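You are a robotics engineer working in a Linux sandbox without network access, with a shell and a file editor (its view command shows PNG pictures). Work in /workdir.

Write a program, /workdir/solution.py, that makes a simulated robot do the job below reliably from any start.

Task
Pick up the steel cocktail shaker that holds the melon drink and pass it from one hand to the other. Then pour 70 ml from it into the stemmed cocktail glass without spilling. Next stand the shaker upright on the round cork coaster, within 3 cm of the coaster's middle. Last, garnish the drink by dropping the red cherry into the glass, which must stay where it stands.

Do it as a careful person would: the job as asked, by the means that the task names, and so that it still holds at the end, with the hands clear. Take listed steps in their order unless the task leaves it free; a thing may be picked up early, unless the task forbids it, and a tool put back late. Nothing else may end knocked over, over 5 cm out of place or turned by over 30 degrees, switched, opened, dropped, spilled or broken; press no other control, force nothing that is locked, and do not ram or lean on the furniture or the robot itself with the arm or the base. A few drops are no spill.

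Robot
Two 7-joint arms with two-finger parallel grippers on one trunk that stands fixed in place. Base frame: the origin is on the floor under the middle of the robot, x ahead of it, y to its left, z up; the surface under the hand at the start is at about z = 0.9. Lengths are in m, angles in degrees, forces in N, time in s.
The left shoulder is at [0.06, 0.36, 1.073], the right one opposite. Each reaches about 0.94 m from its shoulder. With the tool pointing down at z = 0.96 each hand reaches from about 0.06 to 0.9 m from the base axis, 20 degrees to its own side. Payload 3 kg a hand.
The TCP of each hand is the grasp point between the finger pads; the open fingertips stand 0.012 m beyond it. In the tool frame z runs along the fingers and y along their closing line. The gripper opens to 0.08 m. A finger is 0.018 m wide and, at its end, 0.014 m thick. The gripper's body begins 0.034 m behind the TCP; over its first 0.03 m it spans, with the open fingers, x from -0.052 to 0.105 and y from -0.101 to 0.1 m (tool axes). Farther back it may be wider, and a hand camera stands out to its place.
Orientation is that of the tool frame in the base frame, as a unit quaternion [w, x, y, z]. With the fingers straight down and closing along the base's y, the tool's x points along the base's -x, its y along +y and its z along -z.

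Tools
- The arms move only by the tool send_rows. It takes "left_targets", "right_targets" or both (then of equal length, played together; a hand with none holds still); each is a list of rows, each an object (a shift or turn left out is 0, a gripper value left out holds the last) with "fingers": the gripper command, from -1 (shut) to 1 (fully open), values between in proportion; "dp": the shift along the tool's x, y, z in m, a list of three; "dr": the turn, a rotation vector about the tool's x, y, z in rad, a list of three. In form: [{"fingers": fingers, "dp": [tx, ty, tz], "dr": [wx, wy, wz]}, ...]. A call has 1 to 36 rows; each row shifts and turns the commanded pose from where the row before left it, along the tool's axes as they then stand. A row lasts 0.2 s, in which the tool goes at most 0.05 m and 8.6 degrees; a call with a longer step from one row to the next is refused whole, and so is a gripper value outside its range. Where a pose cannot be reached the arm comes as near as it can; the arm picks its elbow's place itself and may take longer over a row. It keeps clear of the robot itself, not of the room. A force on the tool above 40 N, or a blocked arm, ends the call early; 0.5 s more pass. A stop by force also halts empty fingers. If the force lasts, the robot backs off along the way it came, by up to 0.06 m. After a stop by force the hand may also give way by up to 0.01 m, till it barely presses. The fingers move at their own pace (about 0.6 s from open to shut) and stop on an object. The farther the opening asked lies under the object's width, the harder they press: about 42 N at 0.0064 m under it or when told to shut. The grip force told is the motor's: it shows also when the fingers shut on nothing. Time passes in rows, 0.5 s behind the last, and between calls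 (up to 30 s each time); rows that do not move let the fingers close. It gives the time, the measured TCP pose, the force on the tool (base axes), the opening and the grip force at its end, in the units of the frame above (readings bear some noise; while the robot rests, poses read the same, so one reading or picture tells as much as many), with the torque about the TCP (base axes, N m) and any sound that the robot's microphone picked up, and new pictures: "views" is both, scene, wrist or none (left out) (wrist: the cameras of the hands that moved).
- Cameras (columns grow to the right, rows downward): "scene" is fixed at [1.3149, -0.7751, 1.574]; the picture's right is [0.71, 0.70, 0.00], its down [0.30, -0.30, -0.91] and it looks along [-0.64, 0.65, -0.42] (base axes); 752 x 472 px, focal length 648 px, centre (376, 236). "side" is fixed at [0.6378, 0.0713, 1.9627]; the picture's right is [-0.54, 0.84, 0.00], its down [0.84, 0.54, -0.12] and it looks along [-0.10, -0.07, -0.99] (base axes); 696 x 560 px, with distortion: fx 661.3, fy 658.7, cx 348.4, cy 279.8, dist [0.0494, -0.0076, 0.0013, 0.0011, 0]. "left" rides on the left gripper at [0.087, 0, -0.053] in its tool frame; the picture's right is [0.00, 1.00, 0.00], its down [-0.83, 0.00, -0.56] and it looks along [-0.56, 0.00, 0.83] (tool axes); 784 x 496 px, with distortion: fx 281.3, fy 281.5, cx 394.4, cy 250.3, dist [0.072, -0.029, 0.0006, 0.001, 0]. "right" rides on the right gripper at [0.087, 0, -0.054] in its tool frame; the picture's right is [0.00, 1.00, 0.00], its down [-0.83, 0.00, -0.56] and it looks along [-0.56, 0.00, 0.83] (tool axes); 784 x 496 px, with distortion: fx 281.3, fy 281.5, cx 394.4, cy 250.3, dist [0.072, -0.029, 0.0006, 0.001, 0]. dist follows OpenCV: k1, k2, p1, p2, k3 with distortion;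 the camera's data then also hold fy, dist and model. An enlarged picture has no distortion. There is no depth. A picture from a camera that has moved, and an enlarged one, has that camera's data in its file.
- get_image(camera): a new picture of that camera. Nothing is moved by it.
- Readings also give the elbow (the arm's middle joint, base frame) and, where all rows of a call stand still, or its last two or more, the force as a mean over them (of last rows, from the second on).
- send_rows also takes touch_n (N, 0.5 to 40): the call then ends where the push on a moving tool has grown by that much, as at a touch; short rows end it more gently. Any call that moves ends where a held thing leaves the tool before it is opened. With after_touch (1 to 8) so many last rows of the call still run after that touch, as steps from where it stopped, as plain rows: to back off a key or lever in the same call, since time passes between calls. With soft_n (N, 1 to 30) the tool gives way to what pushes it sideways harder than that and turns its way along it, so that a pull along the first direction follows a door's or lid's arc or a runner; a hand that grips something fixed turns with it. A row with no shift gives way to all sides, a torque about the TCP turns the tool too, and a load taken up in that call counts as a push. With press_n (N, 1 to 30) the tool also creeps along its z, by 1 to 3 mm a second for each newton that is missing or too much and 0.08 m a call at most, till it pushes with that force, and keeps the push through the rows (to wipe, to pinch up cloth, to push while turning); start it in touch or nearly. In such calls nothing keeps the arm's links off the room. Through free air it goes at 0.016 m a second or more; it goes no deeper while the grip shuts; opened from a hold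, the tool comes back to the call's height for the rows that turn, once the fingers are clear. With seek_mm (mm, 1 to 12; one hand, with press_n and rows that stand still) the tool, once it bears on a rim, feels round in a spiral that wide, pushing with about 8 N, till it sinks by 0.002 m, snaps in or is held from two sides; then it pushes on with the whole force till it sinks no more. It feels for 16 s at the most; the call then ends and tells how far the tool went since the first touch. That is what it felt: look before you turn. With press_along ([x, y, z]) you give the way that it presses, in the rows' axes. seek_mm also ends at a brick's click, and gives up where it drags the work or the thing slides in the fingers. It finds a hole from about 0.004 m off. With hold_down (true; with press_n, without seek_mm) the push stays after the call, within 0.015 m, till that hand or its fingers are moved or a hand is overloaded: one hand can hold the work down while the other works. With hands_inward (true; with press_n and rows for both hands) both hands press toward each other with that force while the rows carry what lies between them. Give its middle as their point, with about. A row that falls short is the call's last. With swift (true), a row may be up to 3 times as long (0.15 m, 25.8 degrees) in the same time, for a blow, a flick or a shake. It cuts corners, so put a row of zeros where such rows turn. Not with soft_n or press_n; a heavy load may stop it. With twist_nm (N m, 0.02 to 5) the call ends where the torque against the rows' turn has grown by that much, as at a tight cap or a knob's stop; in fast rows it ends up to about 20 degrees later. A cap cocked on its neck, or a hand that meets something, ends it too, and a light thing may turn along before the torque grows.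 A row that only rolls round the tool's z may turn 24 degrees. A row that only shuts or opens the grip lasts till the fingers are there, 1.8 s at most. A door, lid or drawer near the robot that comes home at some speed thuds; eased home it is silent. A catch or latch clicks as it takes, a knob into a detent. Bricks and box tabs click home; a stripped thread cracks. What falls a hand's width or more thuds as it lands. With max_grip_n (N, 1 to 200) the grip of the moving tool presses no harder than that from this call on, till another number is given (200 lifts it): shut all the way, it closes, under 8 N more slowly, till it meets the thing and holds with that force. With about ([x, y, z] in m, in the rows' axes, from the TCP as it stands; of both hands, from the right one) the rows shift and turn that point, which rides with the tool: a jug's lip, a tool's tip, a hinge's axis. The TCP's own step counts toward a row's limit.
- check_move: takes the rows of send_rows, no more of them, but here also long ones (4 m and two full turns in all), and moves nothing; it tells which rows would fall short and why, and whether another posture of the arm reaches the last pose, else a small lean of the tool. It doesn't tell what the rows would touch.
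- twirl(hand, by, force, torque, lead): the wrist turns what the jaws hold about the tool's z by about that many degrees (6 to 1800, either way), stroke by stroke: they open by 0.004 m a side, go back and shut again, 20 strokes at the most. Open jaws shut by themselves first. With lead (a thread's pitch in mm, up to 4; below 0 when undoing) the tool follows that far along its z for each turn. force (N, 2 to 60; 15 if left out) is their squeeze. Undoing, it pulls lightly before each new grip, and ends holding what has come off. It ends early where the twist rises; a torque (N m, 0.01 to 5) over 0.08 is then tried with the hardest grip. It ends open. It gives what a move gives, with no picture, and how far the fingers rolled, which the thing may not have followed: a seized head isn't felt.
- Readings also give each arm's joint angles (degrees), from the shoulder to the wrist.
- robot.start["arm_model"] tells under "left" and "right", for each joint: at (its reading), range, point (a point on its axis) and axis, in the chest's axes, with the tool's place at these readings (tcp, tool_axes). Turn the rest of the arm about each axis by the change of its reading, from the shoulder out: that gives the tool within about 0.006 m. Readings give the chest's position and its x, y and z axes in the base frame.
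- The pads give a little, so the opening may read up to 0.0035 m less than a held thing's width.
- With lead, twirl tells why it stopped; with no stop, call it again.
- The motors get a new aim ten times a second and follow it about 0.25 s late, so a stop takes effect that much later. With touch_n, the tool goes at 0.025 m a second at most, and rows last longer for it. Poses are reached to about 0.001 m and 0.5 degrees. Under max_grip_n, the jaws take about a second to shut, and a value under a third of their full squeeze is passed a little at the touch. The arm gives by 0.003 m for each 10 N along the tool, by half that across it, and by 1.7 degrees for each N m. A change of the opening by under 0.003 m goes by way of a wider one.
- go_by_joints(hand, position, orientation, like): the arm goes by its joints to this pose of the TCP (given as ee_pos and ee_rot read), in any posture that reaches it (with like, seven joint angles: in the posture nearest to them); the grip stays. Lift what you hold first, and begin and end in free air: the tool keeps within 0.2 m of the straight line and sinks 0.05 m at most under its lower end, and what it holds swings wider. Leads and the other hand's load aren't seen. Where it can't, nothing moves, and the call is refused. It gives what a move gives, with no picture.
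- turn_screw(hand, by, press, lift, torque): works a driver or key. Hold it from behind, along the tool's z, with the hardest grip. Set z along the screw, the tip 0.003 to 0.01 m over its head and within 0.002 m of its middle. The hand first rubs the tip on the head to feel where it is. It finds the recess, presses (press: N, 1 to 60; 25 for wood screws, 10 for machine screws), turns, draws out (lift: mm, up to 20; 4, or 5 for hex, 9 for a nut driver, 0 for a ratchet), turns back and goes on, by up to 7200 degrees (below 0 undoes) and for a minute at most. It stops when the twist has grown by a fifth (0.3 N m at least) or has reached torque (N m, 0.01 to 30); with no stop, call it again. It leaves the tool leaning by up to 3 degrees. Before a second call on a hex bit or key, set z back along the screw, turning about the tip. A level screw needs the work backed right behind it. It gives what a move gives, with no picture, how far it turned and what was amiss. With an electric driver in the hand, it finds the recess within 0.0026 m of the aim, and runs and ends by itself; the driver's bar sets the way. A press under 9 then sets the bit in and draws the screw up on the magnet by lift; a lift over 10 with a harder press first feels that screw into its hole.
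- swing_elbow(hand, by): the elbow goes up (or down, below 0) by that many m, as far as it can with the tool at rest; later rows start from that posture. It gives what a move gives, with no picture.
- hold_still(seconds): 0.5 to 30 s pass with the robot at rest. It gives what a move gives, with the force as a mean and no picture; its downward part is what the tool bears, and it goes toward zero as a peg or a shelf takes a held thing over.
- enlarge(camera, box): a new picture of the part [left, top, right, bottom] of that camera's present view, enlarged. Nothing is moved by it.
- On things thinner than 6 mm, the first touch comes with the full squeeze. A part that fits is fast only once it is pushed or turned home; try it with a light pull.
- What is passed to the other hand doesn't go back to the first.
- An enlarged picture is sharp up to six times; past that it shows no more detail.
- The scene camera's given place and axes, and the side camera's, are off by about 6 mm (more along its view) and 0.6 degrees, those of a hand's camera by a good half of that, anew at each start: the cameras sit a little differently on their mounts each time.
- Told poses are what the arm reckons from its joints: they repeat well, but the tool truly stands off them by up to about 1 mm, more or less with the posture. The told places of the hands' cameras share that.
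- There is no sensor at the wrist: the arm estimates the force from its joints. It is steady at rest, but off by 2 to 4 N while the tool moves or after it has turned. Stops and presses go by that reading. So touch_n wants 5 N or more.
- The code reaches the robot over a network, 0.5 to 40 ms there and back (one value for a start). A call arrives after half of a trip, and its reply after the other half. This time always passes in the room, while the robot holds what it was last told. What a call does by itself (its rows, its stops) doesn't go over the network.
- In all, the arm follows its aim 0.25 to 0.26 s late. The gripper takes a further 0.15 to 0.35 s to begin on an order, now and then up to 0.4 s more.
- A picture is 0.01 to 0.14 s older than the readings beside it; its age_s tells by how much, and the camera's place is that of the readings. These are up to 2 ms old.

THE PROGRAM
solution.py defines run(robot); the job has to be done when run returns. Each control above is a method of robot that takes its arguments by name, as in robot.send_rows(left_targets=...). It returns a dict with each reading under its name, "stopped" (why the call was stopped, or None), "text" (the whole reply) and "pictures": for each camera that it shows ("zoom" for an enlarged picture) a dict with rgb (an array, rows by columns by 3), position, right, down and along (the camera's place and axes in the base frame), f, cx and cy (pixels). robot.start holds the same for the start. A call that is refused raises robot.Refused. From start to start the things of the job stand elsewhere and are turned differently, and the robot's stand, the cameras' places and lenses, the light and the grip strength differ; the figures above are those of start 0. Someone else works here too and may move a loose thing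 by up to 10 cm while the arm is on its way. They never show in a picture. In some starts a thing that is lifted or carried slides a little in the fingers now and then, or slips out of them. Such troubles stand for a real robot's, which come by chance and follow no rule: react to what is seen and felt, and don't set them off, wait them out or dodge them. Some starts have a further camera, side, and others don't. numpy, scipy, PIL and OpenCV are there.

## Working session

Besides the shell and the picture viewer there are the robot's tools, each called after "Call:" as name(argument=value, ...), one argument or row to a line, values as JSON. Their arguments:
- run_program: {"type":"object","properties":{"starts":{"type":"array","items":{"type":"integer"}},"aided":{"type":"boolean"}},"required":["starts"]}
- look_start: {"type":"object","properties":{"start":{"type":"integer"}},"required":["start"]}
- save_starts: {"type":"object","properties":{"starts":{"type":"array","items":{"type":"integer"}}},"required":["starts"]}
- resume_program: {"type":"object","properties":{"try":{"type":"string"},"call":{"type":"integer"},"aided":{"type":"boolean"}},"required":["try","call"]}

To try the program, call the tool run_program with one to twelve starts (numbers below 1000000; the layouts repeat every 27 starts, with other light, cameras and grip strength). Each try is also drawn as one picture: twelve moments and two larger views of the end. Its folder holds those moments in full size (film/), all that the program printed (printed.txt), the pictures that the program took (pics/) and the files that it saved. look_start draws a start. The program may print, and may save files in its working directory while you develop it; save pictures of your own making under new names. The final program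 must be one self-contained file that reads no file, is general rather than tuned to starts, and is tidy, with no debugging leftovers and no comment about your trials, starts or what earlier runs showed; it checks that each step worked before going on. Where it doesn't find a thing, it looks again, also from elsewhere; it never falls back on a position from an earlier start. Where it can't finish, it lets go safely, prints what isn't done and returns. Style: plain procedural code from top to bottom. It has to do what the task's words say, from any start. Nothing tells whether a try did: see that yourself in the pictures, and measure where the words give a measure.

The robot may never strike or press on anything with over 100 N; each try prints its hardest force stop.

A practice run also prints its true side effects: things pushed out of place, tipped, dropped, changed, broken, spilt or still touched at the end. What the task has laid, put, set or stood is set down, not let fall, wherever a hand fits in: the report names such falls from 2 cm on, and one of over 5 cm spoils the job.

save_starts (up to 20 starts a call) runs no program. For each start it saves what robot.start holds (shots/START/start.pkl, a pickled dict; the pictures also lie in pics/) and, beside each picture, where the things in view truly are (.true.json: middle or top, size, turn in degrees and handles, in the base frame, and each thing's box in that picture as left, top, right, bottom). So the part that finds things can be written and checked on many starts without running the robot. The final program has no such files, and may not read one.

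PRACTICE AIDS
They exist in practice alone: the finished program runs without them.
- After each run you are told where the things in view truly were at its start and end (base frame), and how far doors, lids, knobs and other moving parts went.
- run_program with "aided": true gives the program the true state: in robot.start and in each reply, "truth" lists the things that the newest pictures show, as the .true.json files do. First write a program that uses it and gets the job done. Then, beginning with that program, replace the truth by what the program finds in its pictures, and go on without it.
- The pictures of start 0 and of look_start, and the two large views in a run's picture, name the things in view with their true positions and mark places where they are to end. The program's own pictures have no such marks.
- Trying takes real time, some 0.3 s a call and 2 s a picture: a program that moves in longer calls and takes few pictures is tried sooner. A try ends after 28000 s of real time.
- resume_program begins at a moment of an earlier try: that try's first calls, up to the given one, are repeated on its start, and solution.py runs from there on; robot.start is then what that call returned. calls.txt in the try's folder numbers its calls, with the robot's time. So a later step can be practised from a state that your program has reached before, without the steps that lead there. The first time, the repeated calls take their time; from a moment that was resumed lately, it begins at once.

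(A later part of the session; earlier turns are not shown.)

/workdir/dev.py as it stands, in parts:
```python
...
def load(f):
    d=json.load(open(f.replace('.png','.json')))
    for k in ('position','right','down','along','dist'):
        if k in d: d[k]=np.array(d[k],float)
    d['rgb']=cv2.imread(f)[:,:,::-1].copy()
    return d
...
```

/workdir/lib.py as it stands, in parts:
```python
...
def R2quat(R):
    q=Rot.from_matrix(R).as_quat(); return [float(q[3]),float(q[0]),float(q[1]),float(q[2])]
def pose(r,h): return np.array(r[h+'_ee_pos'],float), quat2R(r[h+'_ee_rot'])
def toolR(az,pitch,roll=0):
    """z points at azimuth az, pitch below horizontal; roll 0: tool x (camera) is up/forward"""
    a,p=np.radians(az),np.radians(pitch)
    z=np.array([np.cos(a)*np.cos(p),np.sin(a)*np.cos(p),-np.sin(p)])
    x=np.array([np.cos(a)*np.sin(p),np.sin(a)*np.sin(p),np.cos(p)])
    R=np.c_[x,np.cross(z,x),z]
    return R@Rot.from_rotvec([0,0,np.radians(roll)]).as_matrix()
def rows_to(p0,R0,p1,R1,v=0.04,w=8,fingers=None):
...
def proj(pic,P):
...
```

View /workdir/tmp/m.png

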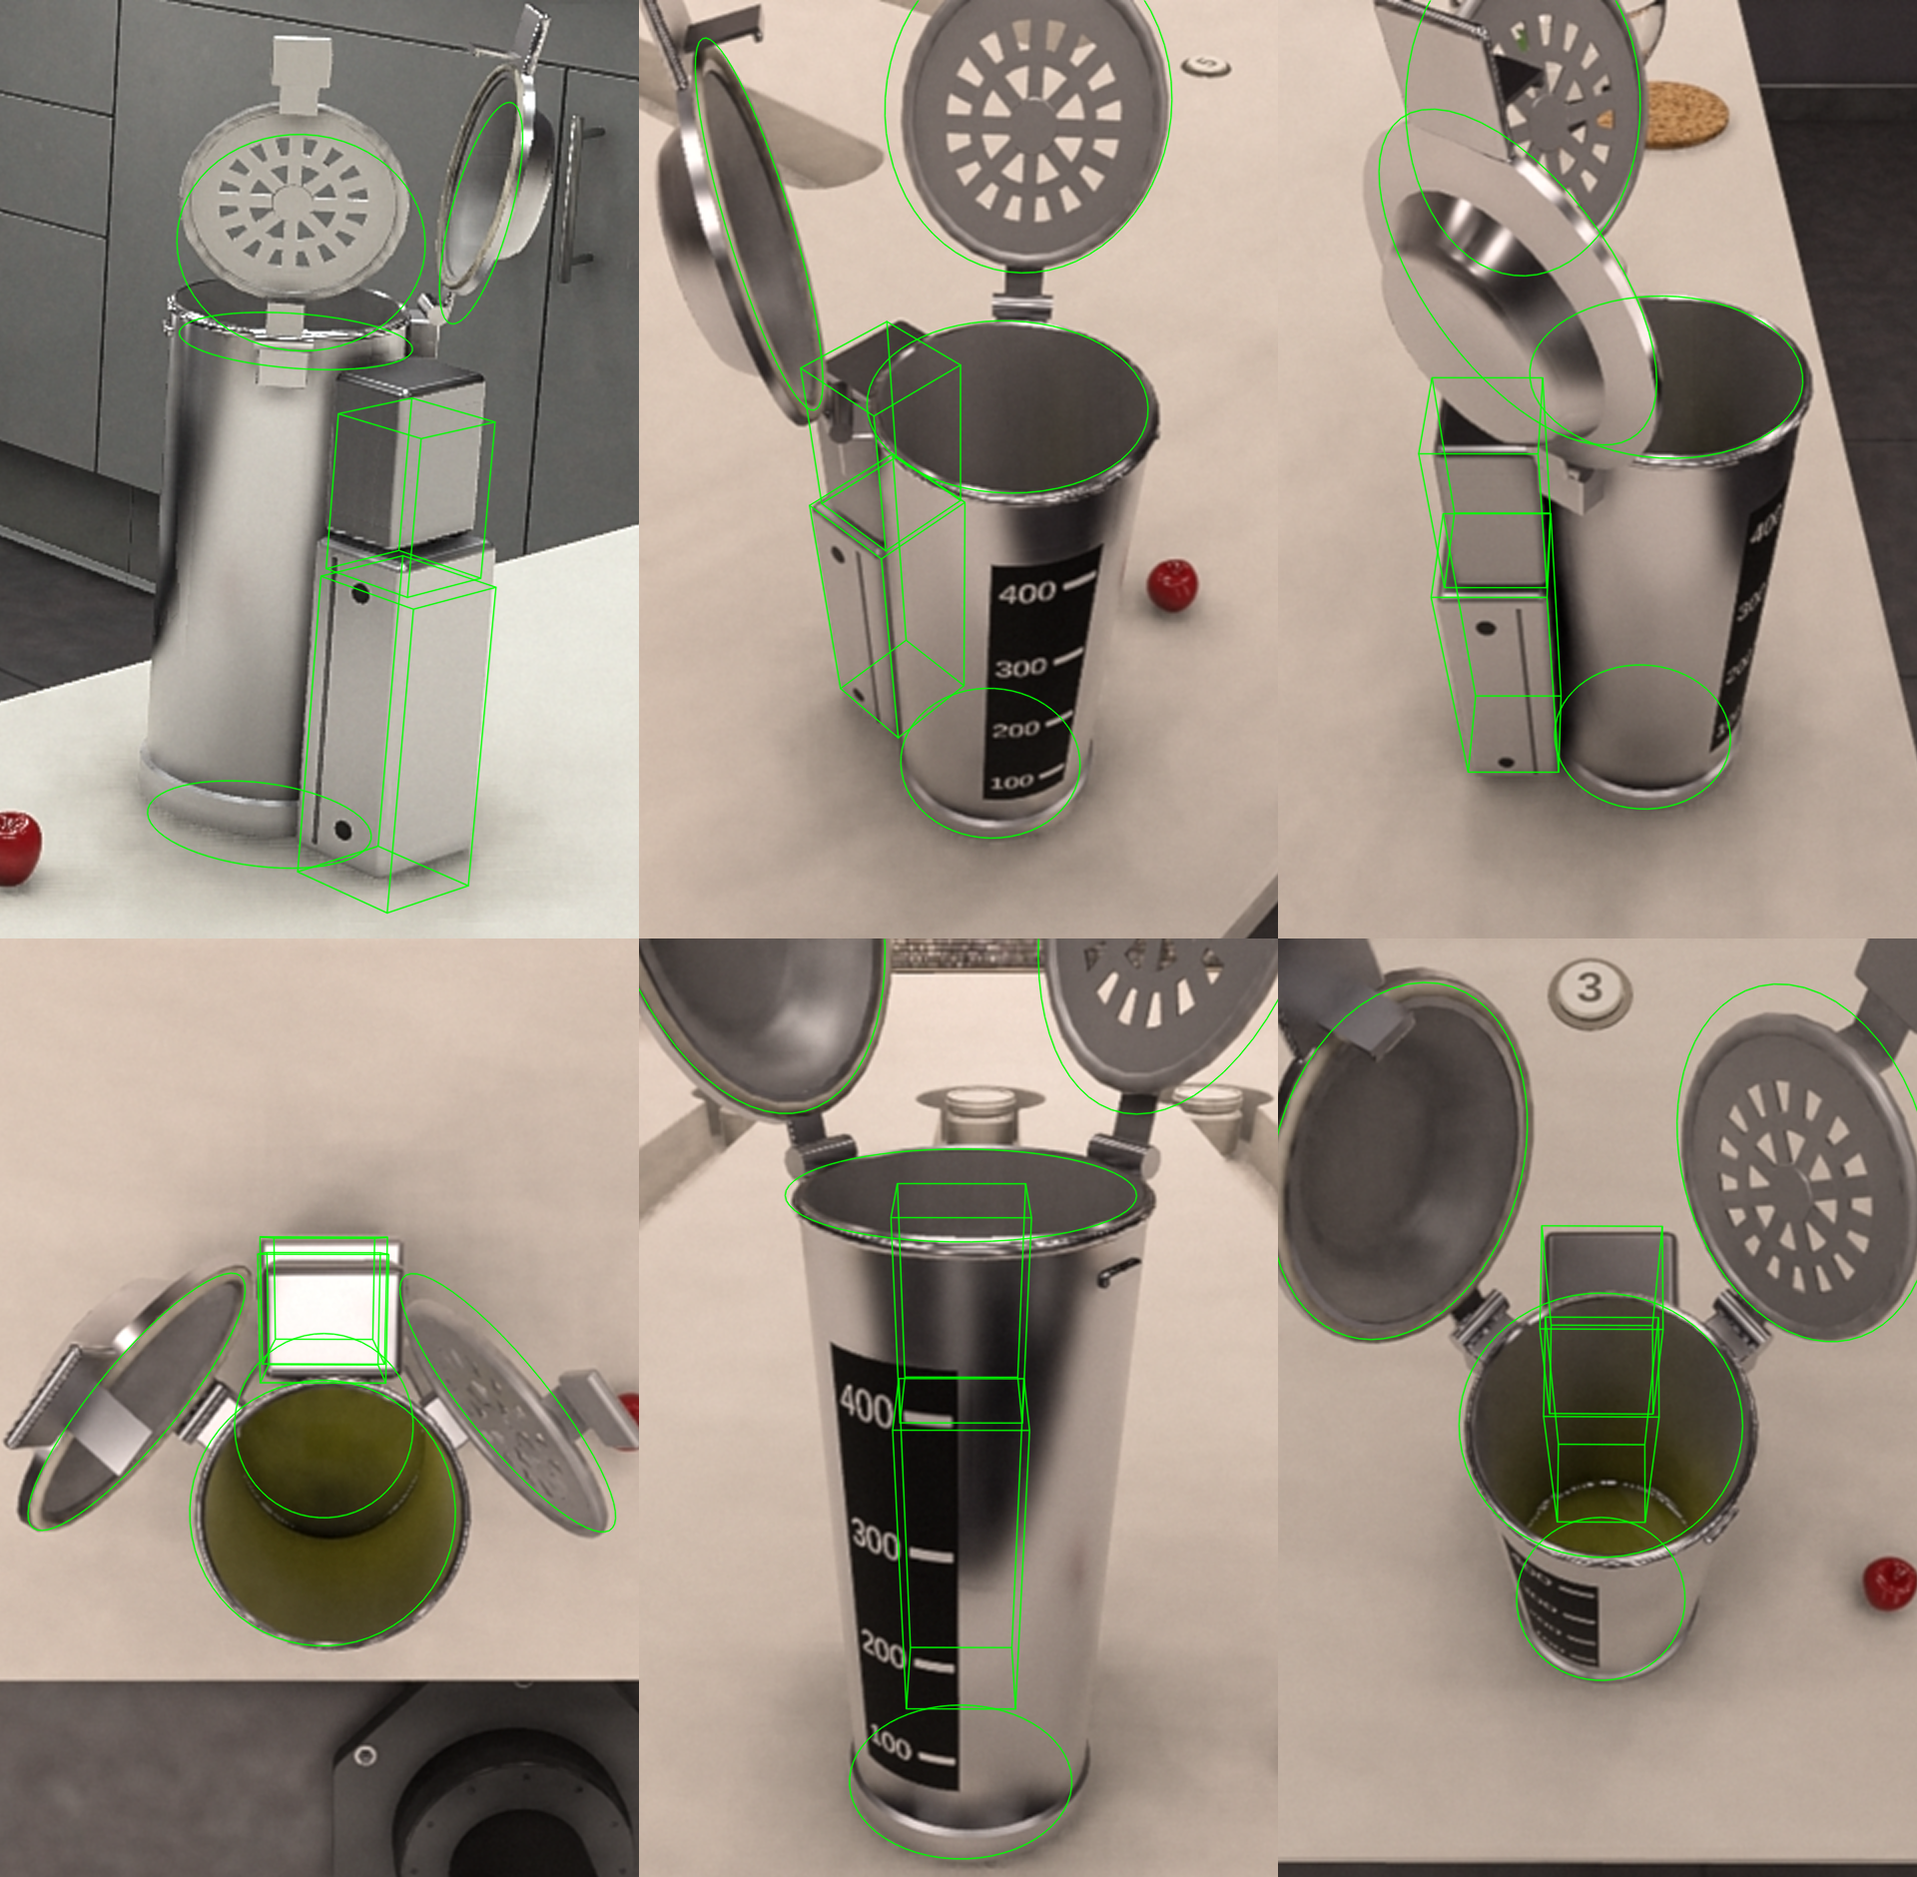

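```bash
cd /workdir; cat > kin.py <<'E'
import numpy as np
from lib import *
def arm_of(start,h):
    m=start['arm_model'][h];C=np.array(start['chest axes'],float).T;c=np.array(start['chest position'],float)
    ax=np.array(m['axis'])@C.T;ax/=np.linalg.norm(ax,axis=1)[:,None]
    K=np.array([np.cross(np.eye(3),a) for a in ax])
    U,_,V=np.linalg.svd(C@np.array(m['tool_axes']).T)
    return dict(at=np.radians(m['at']),lo=np.radians(m['range'])[:,0],hi=np.radians(m['range'])[:,1],pt=np.array(m['point'])@C.T+c,ax=ax,K=K,K2=K@K,tcp=C@m['tcp']+c,R=U@V)
def fk(A,q):
    d=q-A['at'];Rs=np.eye(3)+np.sin(d)[:,None,None]*A['K']+(1-np.cos(d))[:,None,None]*A['K2']
    R=np.eye(3);t=np.zeros(3);P=np.empty((7,3));W=np.empty((7,3))
    for i in range(7):
        P[i]=R@A['pt'][i]+t;W[i]=R@A['ax'][i]
        R=R@Rs[i];t=P[i]-R@A['pt'][i]
    return R@A['tcp']+t,R@A['R'],P,W
def logR(R):
    v=np.array([R[2,1]-R[1,2],R[0,2]-R[2,0],R[1,0]-R[0,1]])/2;s=np.linalg.norm(v)
    return v if s<1e-9 else v/s*np.arctan2(s,(np.trace(R)-1)/2)
def ik(A,p,R,q,it=60,centre=0.3):
    q=q.copy();mid=(A['lo']+A['hi'])/2;half=(A['hi']-A['lo'])/2
    for k in range(it):
        pp,RR,P,W=fk(A,q);e=np.r_[p-pp,0.3*logR(R@RR.T)]
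        J=np.vstack([np.cross(W,pp-P).T,0.3*W.T])
        Ji=J.T@np.linalg.inv(J@J.T+1e-4*np.eye(6))
        u=(q-mid)/half;g=-centre*u**5*(k<it-4)
        dq=Ji@e+g-Ji@(J@g);dq*=min(1,0.35/(np.abs(dq).max()+1e-9))
        q=np.clip(q+dq,A['lo']+0.02,A['hi']-0.02)
    pp,RR,P,W=fk(A,q)
    return q,np.linalg.norm(np.r_[p-pp,0.3*logR(R@RR.T)])
def margin(A,q): return np.degrees(np.minimum(q-A['lo'],A['hi']-q).min())
E
cat > t1.py <<'E'
from dev import *
from kin import *
np.set_printoptions(precision=2,suppress=True,linewidth=150)
def truth(s):
    th={}
    for f in glob.glob(f'shots/{s}/pics/*.true.json'):
        for t in json.load(open(f))['things']: th[t['name']]=t
    return [np.array(th[k]['centre']) for k in ('right cocktail shaker','cocktail glass','coaster','cocktail cherry')]
if __name__=='__main__':
  st=pickle.load(open('shots/12/start.pkl','rb'));A=arm_of(st,'left')
  print(fk(A,np.radians([-42.7, 23.6, 22.0, 97.8, 53.9, 94.5, 56.5]))[:3])
  for s in [3,5,8,12,13,14,18,22,23]:
    S=truth(s)[0]-[0.016,0,0];S[2]=0.985
    for az in (-30,-15):
        R=toolR(az,3);o=[]
        for back in (0,0.08):
            q,e=ik(A,S-R[:,2]*back,R,np.radians([-40,40,40,110,110,50,40]))
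            P=fk(A,q)[2]
            o.append(f'{np.round(np.degrees(q))} e{e:.3f} el{P[3]} w{P[4]}')
        print(s,az,*o)
E
python3 t1.py
```

```text
(array([0.65, 0.42, 1.1 ]), array([[ 0.  , -1.  , -0.  ],
       [-0.34,  0.  , -0.94],
       [ 0.94,  0.  , -0.34]]), array([[0.06, 0.36, 1.07],
       [0.06, 0.36, 1.07],
       [0.15, 0.45, 1.36],
       [0.23, 0.47, 1.33],
       [0.58, 0.6 , 1.21],
       [0.58, 0.6 , 1.21],
       [0.65, 0.51, 1.13]]))
3 -30 [-45.  -8.  30. 163. 132.  73.  20.] e0.000 el[0.11 0.35 1.4 ] w[0.32 0.43 1.08] [-43. -16.  13. 172. 118.  79.  23.] e0.000 el[0.06 0.34 1.4 ] w[0.25 0.47 1.08]
3 -15 [-23. -11.  16. 166. 155.  66.  12.] e0.000 el[0.09 0.35 1.4 ] w[0.31 0.39 1.08] [  6. -28. -27. 173. 142.  58.   6.] e0.061 el[-0.02  0.41  1.39] w[0.26 0.43 1.11]
5 -30 [-66.   2.  34. 153. 114.  75.  23.] e0.000 el[0.13 0.41 1.39] w[0.34 0.54 1.08] [-69.  -4.  23. 159. 102.  83.  25.] e0.000 el[0.11 0.4  1.39] w[0.27 0.57 1.08]
5 -15 [-57.  -4.  31. 159. 136.  70.  18.] e0.000 el[0.12 0.38 1.39] w[0.33 0.49 1.08] [-50. -13.  12. 169. 125.  75.  21.] e0.000 el[0.08 0.35 1.4 ] w[0.25 0.51 1.08]
8 -30 [-53.  68.  79. 135. 163.  51. -63.] e0.053 el[0.3  0.55 1.17] w[0.46 0.22 1.04] [-37.   1.  68. 153. 163.  60.  -1.] e0.101 el[0.13 0.32 1.39] w[0.35 0.19 1.08]
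8 -15 [-54.  98.  80. 139. 163.  71. -91.] e0.046 el[0.31 0.56 1.02] w[0.42 0.18 0.99] [-25.  -1.  65. 157. 163.  66. -10.] e0.262 el[0.12 0.31 1.39] w[0.3  0.16 1.07]
12 -30 [-62.  24.  67. 139. 149.  50.  -5.] e0.000 el[0.2  0.46 1.35] w[0.46 0.34 1.08] [-45.  -2.  47. 155. 148.  65.  15.] e0.000 el[0.13 0.35 1.39] w[0.38 0.35 1.08]
12 -15 [-73.  54.  79. 141. 163.  51. -47.] e0.041 el[0.21 0.59 1.25] w[0.45 0.35 1.06] [-21.  -5.  33. 158. 163.  61.   4.] e0.075 el[0.12 0.33 1.39] w[0.36 0.3  1.09]
13 -30 [-55.  46.  57. 108. 124.  33.   7.] e0.000 el[0.27 0.53 1.26] w[0.6  0.44 1.08] [-65.  33.  57. 123. 123.  43.  12.] e0.000 el[0.21 0.52 1.31] w[0.53 0.47 1.09]
13 -15 [-48.  39.  50. 111. 154.  39. -10.] e0.000 el[0.27 0.5  1.29] w[0.59 0.41 1.08] [-60.  28.  56. 128. 153.  46.  -5.] e0.000 el[0.21 0.49 1.33] w[0.51 0.43 1.09]
14 -30 [-70.  26.  39. 124. 102.  60.  29.] e0.000 el[0.18 0.53 1.33] w[0.46 0.63 1.07] [-72.  19.  30. 130.  98.  71.  31.] e0.000 el[0.15 0.51 1.35] w[0.39 0.67 1.08]
14 -15 [-75.  24.  47. 129. 123.  53.  17.] e0.000 el[0.17 0.52 1.34] w[0.45 0.59 1.08] [-74.  12.  36. 140. 119.  65.  22.] e0.000 el[0.14 0.47 1.37] w[0.37 0.61 1.08]
18 -30 [-65.  40.  49. 110. 104.  44.  26.] e0.000 el[0.22 0.55 1.28] w[0.56 0.57 1.07] [-70.  29.  43. 120. 103.  55.  29.] e0.000 el[0.19 0.54 1.32] w[0.49 0.61 1.08]
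18 -15 [-67.  40.  54. 113. 129.  37.   6.] e0.000 el[0.22 0.56 1.28] w[0.55 0.55 1.08] [-73.  25.  51. 128. 128.  49.  13.] e0.000 el[0.17 0.52 1.34] w[0.47 0.56 1.09]
22 -30 [-24.  -9.  27. 164. 150.  68.  15.] e0.000 el[0.1  0.34 1.4 ] w[0.33 0.35 1.08] [ -0. -21.  -9. 173. 138.  66.  14.] e0.033 el[0.02 0.37 1.4 ] w[0.28 0.39 1.1 ]
22 -15 [  4. -10.   6. 165. 163.  63.   3.] e0.065 el[0.09 0.35 1.4 ] w[0.32 0.32 1.08] [ 46. -36. -53. 173. 163.  55. -20.] e0.060 el[0.01 0.51 1.36] w[0.28 0.38 1.1 ]
23 -30 [-28.  61.  65. 101. 163.  37. -47.] e0.050 el[0.35 0.43 1.2 ] w[0.6  0.16 1.06] [-41.  55.  71. 120. 163.  44. -46.] e0.050 el[0.32 0.48 1.23] w[0.53 0.2  1.06]
23 -15 [-35.  98.  86. 106. 163.  55. -91.] e0.068 el[0.36 0.47 1.02] w[0.57 0.14 1.  ] [-45.  98.  84. 124. 163.  64. -91.] e0.062 el[0.34 0.52 1.02] w[0.49 0.16 1.  ]
```

```bash
cd /workdir; cat > build.sh <<'E'
#!/bin/bash
cat "$@" | grep -v '^from lib import\|^from kin import\|^from exp import' > solution.py
E
chmod +x build.sh
cat > exp.py <<'E'
np.set_printoptions(precision=4,suppress=True,linewidth=170)
ST={}
def note(r,tag=''):
    ST['r']=r
    print(tag,'t',r['clock'],'stop',r['stopped'])
    for h in ('left','right'):
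        print('   ',h,r[h+'_ee_pos'],'q',r[h+'_joint angles'],'F',r[h+'_contact_force'],'T',r[h+'_wrist_torque'],'w',r[h+'_grip_width'],r[h+'_grip_force'])
    extra=[l for l in r['text'].split('\n') if not l.startswith(('left_','right_','chest','clock'))]
    if extra: print('    text:',extra)
    return r
def mv(robot,h,p,R,v=0.03,w=6,tag='',**k):
    p0,R0=ST.get(h) or pose(ST['r'],h)
    rows=rows_to(p0,R0,p,R,v,w)
    for i in range(0,len(rows),36): r=note(robot.send_rows(**{h+'_targets':rows[i:i+36]},**k),tag)
    ST[h]=None if r['stopped'] else (p,R)
    return r
def gj(robot,h,p,R,q=None,tag=''):
    k={} if q is None else {'like':[float(x) for x in np.degrees(q)]}
    ST[h]=(p,R)
    return note(robot.go_by_joints(hand=h,position=[float(x) for x in p],orientation=R2quat(R),**k),tag)
def grip(robot,h,f,**k):
    return note(robot.send_rows(**{h+'_targets':[{'fingers':f}]},**k),'grip')
def zoom(robot,cam,P,half):
    pic=robot.get_image(camera=cam)['pictures'][cam]
    u=proj(pic,P)[0]; d=np.linalg.norm(P-pic['position']); h=pic['f']*half/d
    H,W=pic['rgb'].shape[:2]
    b=[max(0,int(u[0]-h)),max(0,int(u[1]-h)),min(W,int(u[0]+h)),min(H,int(u[1]+h))]
    z=robot.enlarge(camera=cam,box=b)
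    return z
def tr(r,names=('right cocktail shaker','right cocktail shaker lid','right cocktail shaker strainer')):
    for t in r.get('truth') or []:
        if t['name'] in names: print('    TRUE',{k:v for k,v in t.items() if k not in('size','box','axis','handles','moves','shut_open')})
UP=np.array([0,0,1.])
E
cat > body.py <<'E'
def run(robot):
    r=note(robot.start)
    T={t['name']:t for t in r['truth']}
    S=np.array(T['right cocktail shaker']['centre'])-[0.016,0,0.079];G=np.array(T['cocktail glass']['centre'])
    AL,AR=arm_of(r,'left'),arm_of(r,'right')
    R=toolR(-30,3);p=S+[0,0,0.085]-R[:,2]*0.002
    q,e=ik(AL,p-R[:,2]*0.07+UP*0.12,R,np.radians([-40,40,40,110,110,50,40]));print(np.degrees(q),e)
    gj(robot,'left',p-R[:,2]*0.07+UP*0.12,R,q)
    mv(robot,'left',p-R[:,2]*0.07,R,views='wrist')
    mv(robot,'left',p,R,v=0.012,views='both',tag='at')
    note(robot.hold_still(seconds=1),'still')
    grip(robot,'left',-1)
    tr(mv(robot,'left',p+UP*0.02,R,v=0.01,views='both',tag='lift'))
    note(robot.hold_still(seconds=1),'still')
    mv(robot,'left',p+UP*0.16,R)
    S2=np.array([0.5,0.0,1.06]);R=toolR(-105,3);p=S2+[0,0,0.085]-R[:,2]*0.002
    tr(mv(robot,'left',p,R,views='both',tag='hand'))
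    RR=toolR(105,0);pr=S2+[0,0,0.12]-RR[:,2]*0.046
    q,e=ik(AR,pr-RR[:,2]*0.08,RR,np.radians([-42,24,22,98,-54,94,-56]));print(np.degrees(q),e)
    q,e=ik(AR,pr-RR[:,2]*0.08,RR,np.radians([-42,24,22,98,54,94,56]));print(np.degrees(q),e)
    gj(robot,'right',pr-RR[:,2]*0.08,RR,q)
    grip(robot,'right',0.5,views='both')
    tr(mv(robot,'right',pr,RR,v=0.012,views='both'))
    grip(robot,'right',-1)
    note(robot.hold_still(seconds=1),'still')
    tr(grip(robot,'left',1,views='both'))
    note(robot.hold_still(seconds=1),'still')
    tr(mv(robot,'left',p-R[:,2]*0.1,R,v=0.015,views='both'))
    zoom(robot,'scene',S2+UP*0.1,0.2)
    note(robot.hold_still(seconds=20),'still')
    tr(zoom(robot,'scene',S2+UP*0.1,0.2))
E
./build.sh lib.py kin.py exp.py body.py
```

```text
(no output)
```

Call:
run_program(
  starts=[12],
  aided=true,
)

```text
start 12: the program ran to its end; ended at 52 s after 22 calls; force stops 0; side effects: shaker right is still touched; picture: runs/004_start12/film.png
truly, at the start (base frame, m): right cocktail shaker middle [0.651, 0.231, 0.979], turned -90.0 degrees; cocktail glass middle [0.672, -0.102, 0.97], turned -82.0 degrees; coaster middle [0.609, -0.306, 0.903], turned 111.0 degrees; cocktail cherry middle [0.638, 0.121, 0.91], turned 90.0 degrees; right cocktail shaker strainer middle [0.666, 0.194, 1.105], turned to 102.0 degrees (shut 0.0, open 104.0); right cocktail shaker lid middle [0.672, 0.275, 1.099], turned to 102.1 degrees (shut 0.0, open 104.0)
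truly, at the end (base frame, m): right cocktail shaker middle [0.504, -0.016, 1.116], turned -165.0 degrees; cocktail glass middle [0.672, -0.102, 0.97], turned -82.0 degrees; coaster middle [0.609, -0.306, 0.903], turned 111.0 degrees; cocktail cherry middle [0.638, 0.121, 0.91], turned 90.0 degrees; right cocktail shaker lid middle [0.553, -0.022, 1.235], turned to 103.9 degrees (shut 0.0, open 104.0); right cocktail shaker strainer middle [0.471, -0.037, 1.242], turned to 102.8 degrees (shut 0.0, open 104.0)
truly, parts that move: right cocktail shaker strainer turns from 0 (shut) to 104 (open) degrees: 102 at the start, 102 to 102.8 on the way, 102.8 at the end; right cocktail shaker lid turns from 0 (shut) to 104 (open) degrees: 102.1 at the start, 102.1 to 104 on the way, 103.9 at the end; third lane button slides from 0 (shut) to 3 (open) mm: -0 at the start, -0 to -0 on the way, -0 at the end; fourth lane button slides from 0 (shut) to 3 (open) mm: -0 at the start, -0 to -0 on the way, -0 at the end; second lane button slides from 0 (shut) to 3 (open) mm: -0 at the start, -0 to -0 on the way, -0 at the end
  left [0.5008, 0.0021, 1.1458] q [-10.3, 3.2, 29.3, 125.6, 89.1, 84.0, 51.6] F [-1.7, -2.8, -1.8] T [-0.31, -0.04, 0.03] w 0.0802 0.0
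    right [0.5118, -0.0447, 1.1788] q [-16.5, 0.9, 29.2, 124.9, 88.1, 91.5, 54.4] F [-1.5, -0.3, -0.3] T [-0.54, -0.29, -0.29] w 0.0361 25.3
    text: ["left joints allow a turn about the tool's z of: [260.0, -60.0]"]
    TRUE {'name': 'right cocktail shaker', 'centre': [0.504, -0.016, 1.115], 'yaw': -165.0, 'tilt': 2, 'foot_top_z': [1.035, 1.196]}
    TRUE {'name': 'right cocktail shaker lid', 'centre': [0.553, -0.022, 1.235], 'pivot': [0.538, -0.016, 1.194], 'now': 103.5}
    TRUE {'name': 'right cocktail shaker strainer', 'centre': [0.471, -0.037, 1.242], 'pivot': [0.475, -0.032, 1.195], 'now': 102.8}
still t 29.8 stop None
    left [0.5007, 0.0021, 1.1455] q [-10.3, 3.2, 29.3, 125.7, 89.0, 84.0, 51.6] F [-1.9, -2.9, -2.1] T [-0.28, -0.06, 0.02] w 0.0802 0.0
    right [0.5118, -0.0446, 1.179] q [-16.5, 0.9, 29.2, 124.9, 88.1, 91.5, 54.4] F [-2.0, -0.1, -0.3] T [-0.55, -0.29, -0.32] w 0.0361 24.9
 t 31.7 stop None
    left [0.5269, 0.0986, 1.1499] q [-16.4, 3.5, 22.6, 124.4, 81.3, 94.2, 51.9] F [-2.5, -3.4, -4.0] T [-0.44, -0.18, 0.12] w 0.0802 0.1
    right [0.5117, -0.0447, 1.179] q [-16.5, 0.9, 29.2, 124.9, 88.1, 91.5, 54.4] F [-1.4, -0.4, 0.1] T [-0.7, -0.23, -0.4] w 0.0361 25.4
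    text: ["left joints allow a turn about the tool's z of: [260.0, -60.0]"]
    TRUE {'name': 'right cocktail shaker', 'centre': [0.504, -0.016, 1.116], 'yaw': -165.0, 'tilt': 2, 'foot_top_z': [1.035, 1.196]}
    TRUE {'name': 'right cocktail shaker lid', 'centre': [0.553, -0.022, 1.235], 'pivot': [0.537, -0.016, 1.195], 'now': 103.6}
    TRUE {'name': 'right cocktail shaker strainer', 'centre': [0.471, -0.037, 1.242], 'pivot': [0.475, -0.033, 1.195], 'now': 102.8}
still t 52.3 stop None
    left [0.527, 0.0983, 1.15] q [-16.3, 3.5, 22.7, 124.4, 81.3, 94.2, 51.9] F [-2.3, -2.4, -1.7] T [-0.38, -0.34, 0.04] w 0.0802 0.0
    right [0.5118, -0.0446, 1.179] q [-16.5, 0.9, 29.2, 124.9, 88.1, 91.5, 54.4] F [-2.5, -0.2, 0.6] T [-0.74, -0.24, -0.48] w 0.0361 24.5
    TRUE {'name': 'right cocktail shaker', 'centre': [0.504, -0.016, 1.116], 'yaw': -165.0, 'tilt': 2, 'foot_top_z': [1.035, 1.196]}
    TRUE {'name': 'right cocktail shaker lid', 'centre': [0.553, -0.022, 1.235], 'pivot': [0.538, -0.016, 1.195], 'now': 103.9}
    TRUE {'name': 'right cocktail shaker strainer', 'centre': [0.471, -0.037, 1.242], 'pivot': [0.475, -0.032, 1.195], 'now': 102.8}
```

```bash
cd /workdir; head -n 62 runs/004_start12/printed.txt | cut -c1-210; cat runs/004_start12/calls.txt | tr '\n' ';'; ls runs/004_start12/pics/*.png | tr '\n' ' '
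```

```text
 t 0.0 stop None
    left [0.5068, 0.1815, 1.3022] q [12.7, -12.0, 7.8, 97.7, 1.6, 94.1, 20.4] F [0.0, 0.0, 0.0] T [0.0, 0.0, 0.0] w 0.0802 0.1
    right [0.4509, -0.1794, 1.3212] q [13.5, -19.8, 8.6, 102.3, 3.0, 97.4, 22.0] F [0.0, 0.0, 0.0] T [0.0, 0.0, 0.0] w 0.0802 0.1
[-23.6992 -20.5963  27.8313 151.9484 143.6772  51.2472  33.8079] 1.8570805064095742e-13
 t 4.1 stop None
    left [0.5723, 0.2672, 1.1082] q [-20.2, -19.9, 24.3, 152.0, 143.7, 51.0, 32.5] F [1.4, -1.1, -1.6] T [-0.28, -0.6, 0.14] w 0.0802 0.1
    right [0.4509, -0.1793, 1.3212] q [13.5, -19.8, 8.6, 102.3, 3.0, 97.4, 22.0] F [-0.2, -0.9, 0.5] T [0.1, -0.01, -0.06] w 0.0802 0.0
 t 5.6 stop None
    left [0.5726, 0.2669, 0.9885] q [-22.0, -0.3, 23.6, 153.6, 148.1, 64.3, 13.7] F [0.0, -0.7, 0.2] T [-0.09, -0.43, 0.28] w 0.0802 0.0
    right [0.4507, -0.1795, 1.3213] q [13.5, -19.8, 8.7, 102.3, 3.0, 97.4, 22.0] F [0.2, -2.0, 0.1] T [0.25, -0.03, -0.05] w 0.0802 0.0
    text: ["left joints allow a turn about the tool's z of: [220.0, -100.0]"]
at t 7.3 stop None
    left [0.6335, 0.232, 0.9851] q [-18.9, 9.6, 25.1, 141.3, 151.6, 58.6, 10.1] F [-1.3, -1.1, -1.8] T [-0.32, -0.57, 0.39] w 0.0802 0.0
    right [0.4507, -0.1794, 1.3213] q [13.5, -19.8, 8.7, 102.3, 3.0, 97.4, 22.0] F [-0.3, -1.4, 0.1] T [0.14, 0.0, -0.11] w 0.0802 0.1
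    text: ["left joints allow a turn about the tool's z of: [220.0, -110.0]"]
still t 8.9 stop None
    left [0.6335, 0.2321, 0.9849] q [-18.9, 9.6, 25.1, 141.4, 151.6, 58.6, 10.0] F [-1.2, -0.8, -1.9] T [-0.17, -0.59, 0.46] w 0.0802 0.0
    right [0.4509, -0.1793, 1.3212] q [13.5, -19.8, 8.6, 102.3, 3.0, 97.4, 22.0] F [0.2, -1.3, -0.1] T [0.15, 0.04, -0.09] w 0.0802 0.1
grip t 10.5 stop None
    left [0.6335, 0.2322, 0.9847] q [-18.9, 9.5, 25.1, 141.3, 151.6, 58.1, 10.2] F [0.4, 0.0, -0.9] T [-0.06, -0.68, 0.17] w 0.0676 25.4
    right [0.4509, -0.1794, 1.3212] q [13.5, -19.8, 8.6, 102.3, 3.0, 97.4, 22.0] F [0.3, -0.8, 0.2] T [0.07, 0.14, -0.08] w 0.0802 0.0
    text: ["left joints allow a turn about the tool's z of: [220.0, -110.0]"]
lift t 12.2 stop None
    left [0.6339, 0.232, 1.0067] q [-18.7, 6.1, 25.4, 141.3, 151.5, 55.9, 12.8] F [-0.5, -0.7, 2.4] T [-0.06, -0.42, 0.44] w 0.0676 25.1
    right [0.4508, -0.1794, 1.3213] q [13.5, -19.8, 8.6, 102.3, 3.0, 97.4, 22.0] F [0.3, -0.1, -0.2] T [-0.03, 0.06, -0.09] w 0.0802 0.0
    text: ["left joints allow a turn about the tool's z of: [220.0, -180.0]"]
    TRUE {'name': 'right cocktail shaker', 'centre': [0.65, 0.232, 0.979], 'yaw': -89.0, 'tilt': 0, 'foot_top_z': [0.9, 1.058]}
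    TRUE {'name': 'right cocktail shaker lid', 'centre': [0.671, 0.278, 1.098], 'pivot': [0.66, 0.265, 1.058], 'now': 104.0}
    TRUE {'name': 'right cocktail shaker strainer', 'centre': [0.666, 0.195, 1.105], 'pivot': [0.662, 0.201, 1.058], 'now': 102.5}
still t 13.7 stop None
    left [0.6339, 0.232, 1.0067] q [-18.7, 6.1, 25.4, 141.3, 151.5, 55.9, 12.8] F [-0.1, -0.5, 2.2] T [-0.04, -0.41, 0.4] w 0.0676 25.5
    right [0.4508, -0.1794, 1.3213] q [13.5, -19.8, 8.6, 102.3, 3.0, 97.4, 22.0] F [0.3, -0.2, -0.2] T [-0.03, 0.06, -0.08] w 0.0802 0.1
 t 15.2 stop None
    left [0.6332, 0.2323, 1.1452] q [-20.2, -11.8, 28.5, 137.6, 145.0, 41.5, 32.5] F [0.9, -3.0, -7.9] T [-0.41, -0.59, 0.47] w 0.0676 25.3
    right [0.4511, -0.1792, 1.3212] q [13.5, -19.8, 8.7, 102.3, 3.0, 97.4, 22.0] F [1.0, -1.3, -0.6] T [0.12, 0.12, -0.11] w 0.0802 0.0
    text: ["left joints allow a turn about the tool's z of: [300.0, -90.0]"]
hand t 18.4 stop None
    left [0.4999, 0.0021, 1.1457] q [-10.3, 3.1, 29.3, 125.6, 88.7, 84.0, 52.1] F [-1.3, -2.9, -7.7] T [-0.23, 0.17, -0.12] w 0.0676 25.4
    right [0.4506, -0.1793, 1.3216] q [13.5, -19.8, 8.7, 102.3, 3.0, 97.4, 22.0] F [-0.5, -0.4, 0.6] T [0.05, 0.07, -0.17] w 0.0802 0.0
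    text: ["left joints allow a turn about the tool's z of: [260.0, -60.0]"]
    TRUE {'name': 'right cocktail shaker', 'centre': [0.504, -0.013, 1.118], 'yaw': -164.0, 'tilt': 1, 'foot_top_z': [1.038, 1.198]}
    TRUE {'name': 'right cocktail shaker lid', 'centre': [0.555, -0.023, 1.237], 'pivot': [0.539, -0.016, 1.197], 'now': 104.0}
    TRUE {'name': 'right cocktail shaker strainer', 'centre': [0.473, -0.04, 1.244], 'pivot': [0.477, -0.034, 1.197], 'now': 102.6}
[  2.5748   2.5206  -0.1066 122.6459  82.7079 100.2232  54.1881] 6.474229640803779e-16
[-34.1525   3.1401  37.3213 122.6974  81.5578  98.5948  54.3753] 1.1379755946690344e-15
 t 21.0 stop None
    left [0.5013, 0.002, 1.1451] q [-10.3, 3.3, 29.4, 125.5, 88.6, 83.9, 51.8] F [-1.4, -2.1, -8.4] T [-0.38, 0.06, 0.14] w 0.0676 25.5
    right [0.5328, -0.1218, 1.1799] q [-22.0, 2.8, 24.9, 122.6, 81.9, 99.2, 54.6] F [-2.9, 0.4, -0.5] T [-0.45, -0.25, -0.51] w 0.0802 0.0
grip t 22.1 stop None
    left [0.5012, 0.002, 1.1452] q [-10.3, 3.3, 29.3, 125.5, 88.6, 83.9, 51.8] F [-1.5, -2.9, -8.3] T [-0.37, 0.01, 0.04] w 0.0676 24.8
    right [0.5327, -0.1218, 1.1799] q [-21.9, 2.8, 24.9, 122.6, 81.9, 99.2, 54.6] F [-2.8, 0.0, 0.1] T [-0.37, -0.28, -0.55] w 0.06 0.0
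    text: ["right joints allow a turn about the tool's z of: [60.0, -260.0]"]
 t 24.0 stop None
    left [0.5012, 0.002, 1.1452] q [-10.2, 3.3, 29.3, 125.4, 88.6, 83.9, 51.8] F [-2.9, -2.3, -7.4] T [-0.38, -0.08, 0.27] w 0.0676 25.2
    right [0.5117, -0.0447, 1.1794] q [-16.5, 0.9, 29.2, 124.8, 88.1, 91.7, 54.6] F [-2.1, -0.1, 1.0] T [-0.49, -0.31, -0.44] w 0.06 0.0
    text: ["right joints allow a turn about the tool's z of: [60.0, -260.0]"]
    TRUE {'name': 'right cocktail shaker', 'centre': [0.505, -0.013, 1.118], 'yaw': -164.0, 'tilt': 0, 'foot_top_z': [1.038, 1.197]}
    TRUE {'name': 'right cocktail shaker strainer', 'centre': [0.474, -0.04, 1.243], 'pivot': [0.478, -0.034, 1.196], 'now': 102.6}
    TRUE {'name': 'right cocktail shaker lid', 'centre': [0.555, -0.023, 1.237], 'pivot': [0.539, -0.016, 1.196], 'now': 104.0}
grip t 25.9 stop None
    left [0.5003, 0.0011, 1.1455] q [-10.2, 3.4, 29.4, 125.4, 88.7, 84.3, 51.7] F [-6.1, -3.2, -6.5] T [-0.5, -0.25, -0.13] w 0.0676 24.7
    right [0.5129, -0.0454, 1.1797] q [-16.6, 1.0, 29.1, 124.6, 88.0, 91.6, 54.7] F [0.6, -0.8, 0.7] T [-0.53, -0.27, -0.38] w 0.0361 25.0
1 4.1 s go_by_joints;2 5.6 s send_rows;3 7.3 s send_rows;4 8.9 s hold_still;5 10.5 s send_rows;6 12.2 s send_rows;7 13.7 s hold_still;8 15.2 s send_rows;9 18.4 s send_rows;10 21.0 s go_by_joints;11 22.1 s send_rows;12 24.0 s send_rows;13 25.9 s send_rows;14 27.4 s hold_still;15 28.3 s send_rows;16 29.8 s hold_still;17 31.7 s send_rows;18 31.8 s get_image;19 31.8 s enlarge;20 52.3 s hold_still;21 52.3 s get_image;22 52.4 s enlarge;runs/004_start12/pics/000_left.png runs/004_start12/pics/000_right.png runs/004_start12/pics/000_scene.png runs/004_start12/pics/000_side.png runs/004_start12/pics/002_left.png runs/004_start12/pics/004_left.png runs/004_start12/pics/004_scene.png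 runs/004_start12/pics/007_left.png runs/004_start12/pics/007_scene.png runs/004_start12/pics/010_left.png runs/004_start12/pics/010_scene.png runs/004_start12/pics/012_right.png runs/004_start12/pics/012_scene.png runs/004_start12/pics/013_right.png runs/004_start12/pics/013_scene.png runs/004_start12/pics/016_left.png runs/004_start12/pics/016_scene.png runs/004_start12/pics/018_left.png runs/004_start12/pics/018_scene.png runs/004_start12/pics/019_scene.png runs/004_start12/pics/020_zoom.png runs/004_start12/pics/023_scene.png runs/004_start12/pics/024_zoom.png 
```

View /workdir/runs/004_start12/film.png

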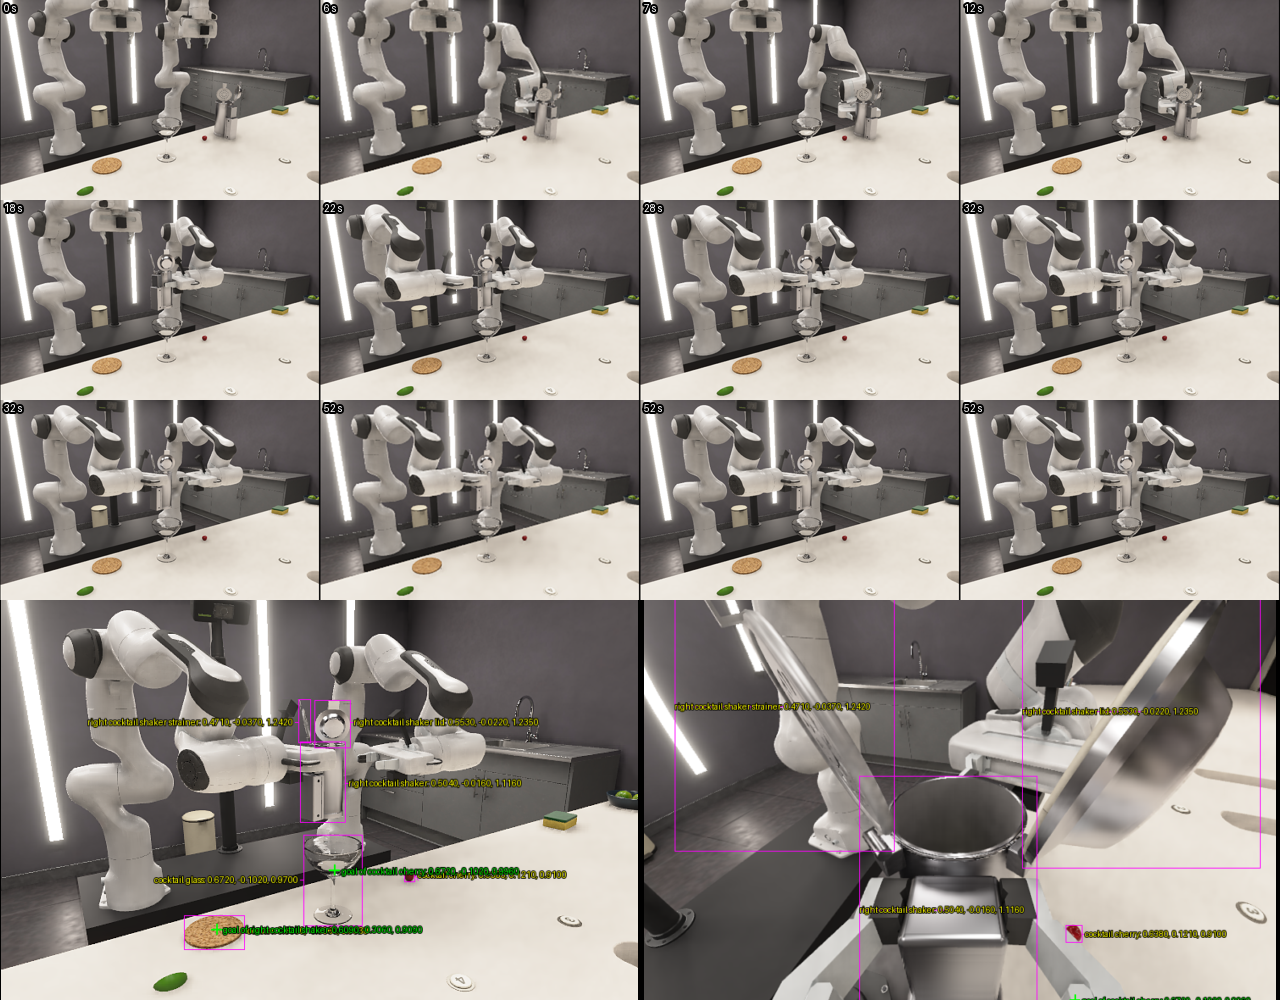

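```bash
cd /workdir; cat >> exp.py <<'E'
def Rz(a): return Rot.from_rotvec([0,0,np.radians(a)]).as_matrix()
def pour_pose(G,yaw,phi,th,h=0.118,gx=0.046,gap=0.018,short=0.012):
    e=np.array([np.cos(np.radians(phi)),np.sin(np.radians(phi)),0]);a=np.cross(UP,e)
    Rs=Rz(yaw)@Rot.from_rotvec(a*np.radians(th)).as_matrix()
    t=np.radians(max(th,1))
    lift=min(0.16*np.cos(t),(0.052-short)/np.tan(t))
    lift=max(lift,0.16*np.cos(t)*np.clip((60-th)/30,0,1))
    lip=np.array([G[0],G[1],1.04+gap+lift])-Rz(yaw)@e*short
    o=lip-Rs@(0.0345*e+0.158*UP)
    return o+Rs@np.array([gx,0,h]),Rs@np.array([[0,0,-1.],[0,1,0],[1,0,0]])
def path(robot,h,poses,v=0.03,w=6,tag='',**k):
    p0,R0=ST.get(h) or pose(ST['r'],h);rows=[]
    for p,R in poses:
        rows+=rows_to(p0,R0,p,R,v,w);p0,R0=p,R
    for i in range(0,len(rows),36): r=note(robot.send_rows(**{h+'_targets':rows[i:i+36]},**k),tag)
    ST[h]=(p0,R0);return r
E
cat > t2.py <<'E'
from t1 import *
exec(open('exp.py').read())
st=pickle.load(open('shots/12/start.pkl','rb'));A=arm_of(st,'right')
q0=np.radians([-16.5, 0.9, 29.2, 124.9, 88.1, 91.5, 54.4])
def follow(A,q,poses):
    p0,R0=fk(A,q)[:2];m=99;E=0;zl=9
    for p,R in poses:
        rv=logR(R0.T@R);n=int(max(np.linalg.norm(p-p0)/0.05,np.linalg.norm(rv)/0.2))+1
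        for i in range(1,n+1):
            q,e=ik(A,p0+(p-p0)*i/n,R0@Rot.from_rotvec(rv*i/n).as_matrix(),q,it=7,centre=0.1);m=min(m,margin(A,q));E=max(E,e);zl=min(zl,fk(A,q)[2][3:,2].min())
        p0,R0=p,R
    return q,m,E,zl
for s in [0,2,13,8,11,18,24]:
    G=truth(s)[1];print(s,G)
    for phi in (180,150,130,-150,-130):
        o=[]
        for az in (30,45,60,75,90,105):
            q,m,E,zl=follow(A,q0,[pour_pose(G,az+180,phi,th) for th in (0,20,40,60,75,88)])
            o.append(f'{az}: m{m:3.0f} z{zl:.2f}' if E<0.002 else f'{az}: ----------')
        print('  ',phi,' | '.join(o))
E
python3 t2.py
```

```text
0 [0.772 0.073 0.97 ]
   180 30: ---------- | 45: ---------- | 60: ---------- | 75: ---------- | 90: ---------- | 105: ----------
   150 30: ---------- | 45: ---------- | 60: ---------- | 75: ---------- | 90: ---------- | 105: ----------
   130 30: ---------- | 45: ---------- | 60: ---------- | 75: ---------- | 90: ---------- | 105: ----------
   -150 30: ---------- | 45: ---------- | 60: ---------- | 75: m 16 z1.18 | 90: m 38 z1.18 | 105: ----------
   -130 30: ---------- | 45: m 17 z1.17 | 60: m 31 z1.17 | 75: m 46 z1.17 | 90: m 44 z1.17 | 105: ----------
2 [0.84  0.114 0.97 ]
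   180 30: ---------- | 45: ---------- | 60: ---------- | 75: ---------- | 90: ---------- | 105: ----------
   150 30: ---------- | 45: ---------- | 60: ---------- | 75: ---------- | 90: ---------- | 105: ----------
   130 30: ---------- | 45: ---------- | 60: ---------- | 75: ---------- | 90: ---------- | 105: ----------
   -150 30: ---------- | 45: ---------- | 60: ---------- | 75: ---------- | 90: ---------- | 105: ----------
   -130 30: ---------- | 45: m 12 z1.17 | 60: m 32 z1.17 | 75: m 39 z1.17 | 90: ---------- | 105: ----------
13 [0.79  0.214 0.97 ]
   180 30: ---------- | 45: ---------- | 60: ---------- | 75: ---------- | 90: ---------- | 105: ----------
   150 30: ---------- | 45: ---------- | 60: ---------- | 75: ---------- | 90: ---------- | 105: ----------
   130 30: ---------- | 45: ---------- | 60: ---------- | 75: ---------- | 90: ---------- | 105: ----------
   -150 30: ---------- | 45: ---------- | 60: ---------- | 75: ---------- | 90: ---------- | 105: ----------
   -130 30: ---------- | 45: ---------- | 60: m 21 z1.17 | 75: m 43 z1.17 | 90: ---------- | 105: ----------
8 [ 0.658 -0.164  0.97 ]
   180 30: ---------- | 45: ---------- | 60: ---------- | 75: ---------- | 90: m 15 z1.18 | 105: m 31 z1.18
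   150 30: ---------- | 45: ---------- | 60: ---------- | 75: ---------- | 90: ---------- | 105: m  4 z1.18
   130 30: ---------- | 45: ---------- | 60: ---------- | 75: ---------- | 90: ---------- | 105: ----------
   -150 30: m  3 z1.18 | 45: m 13 z1.18 | 60: m 19 z1.18 | 75: m 39 z1.18 | 90: m 52 z1.18 | 105: m 53 z1.18
   -130 30: ---------- | 45: m 31 z1.17 | 60: m 39 z1.17 | 75: m 46 z1.17 | 90: m 52 z1.17 | 105: m 52 z1.17
11 [ 0.586 -0.007  0.97 ]
   180 30: ---------- | 45: ---------- | 60: ---------- | 75: ---------- | 90: ---------- | 105: m 13 z1.18
   150 30: ---------- | 45: ---------- | 60: ---------- | 75: ---------- | 90: ---------- | 105: ----------
   130 30: ---------- | 45: ---------- | 60: ---------- | 75: ---------- | 90: ---------- | 105: ----------
   -150 30: ---------- | 45: m  4 z1.18 | 60: m 18 z1.18 | 75: m 23 z1.18 | 90: m 38 z1.18 | 105: m 54 z1.18
   -130 30: ---------- | 45: ---------- | 60: m 32 z1.17 | 75: m 38 z1.17 | 90: m 47 z1.17 | 105: m 53 z1.17
18 [0.71  0.203 0.97 ]
   180 30: ---------- | 45: ---------- | 60: ---------- | 75: ---------- | 90: ---------- | 105: ----------
   150 30: ---------- | 45: ---------- | 60: ---------- | 75: ---------- | 90: ---------- | 105: ----------
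   130 30: ---------- | 45: ---------- | 60: ---------- | 75: ---------- | 90: ---------- | 105: ----------
   -150 30: ---------- | 45: ---------- | 60: ---------- | 75: m  5 z1.18 | 90: m 24 z1.18 | 105: ----------
   -130 30: ---------- | 45: ---------- | 60: m 19 z1.17 | 75: m 41 z1.17 | 90: m 49 z1.17 | 105: ----------
24 [ 0.84  -0.083  0.97 ]
   180 30: ---------- | 45: ---------- | 60: ---------- | 75: ---------- | 90: ---------- | 105: ----------
   150 30: ---------- | 45: ---------- | 60: ---------- | 75: ---------- | 90: ---------- | 105: ----------
   130 30: ---------- | 45: ---------- | 60: ---------- | 75: ---------- | 90: ---------- | 105: ----------
   -150 30: ---------- | 45: ---------- | 60: m 12 z1.18 | 75: m 34 z1.18 | 90: ---------- | 105: ----------
   -130 30: ---------- | 45: m 27 z1.17 | 60: m 44 z1.17 | 75: m 49 z1.17 | 90: ---------- | 105: ----------
```

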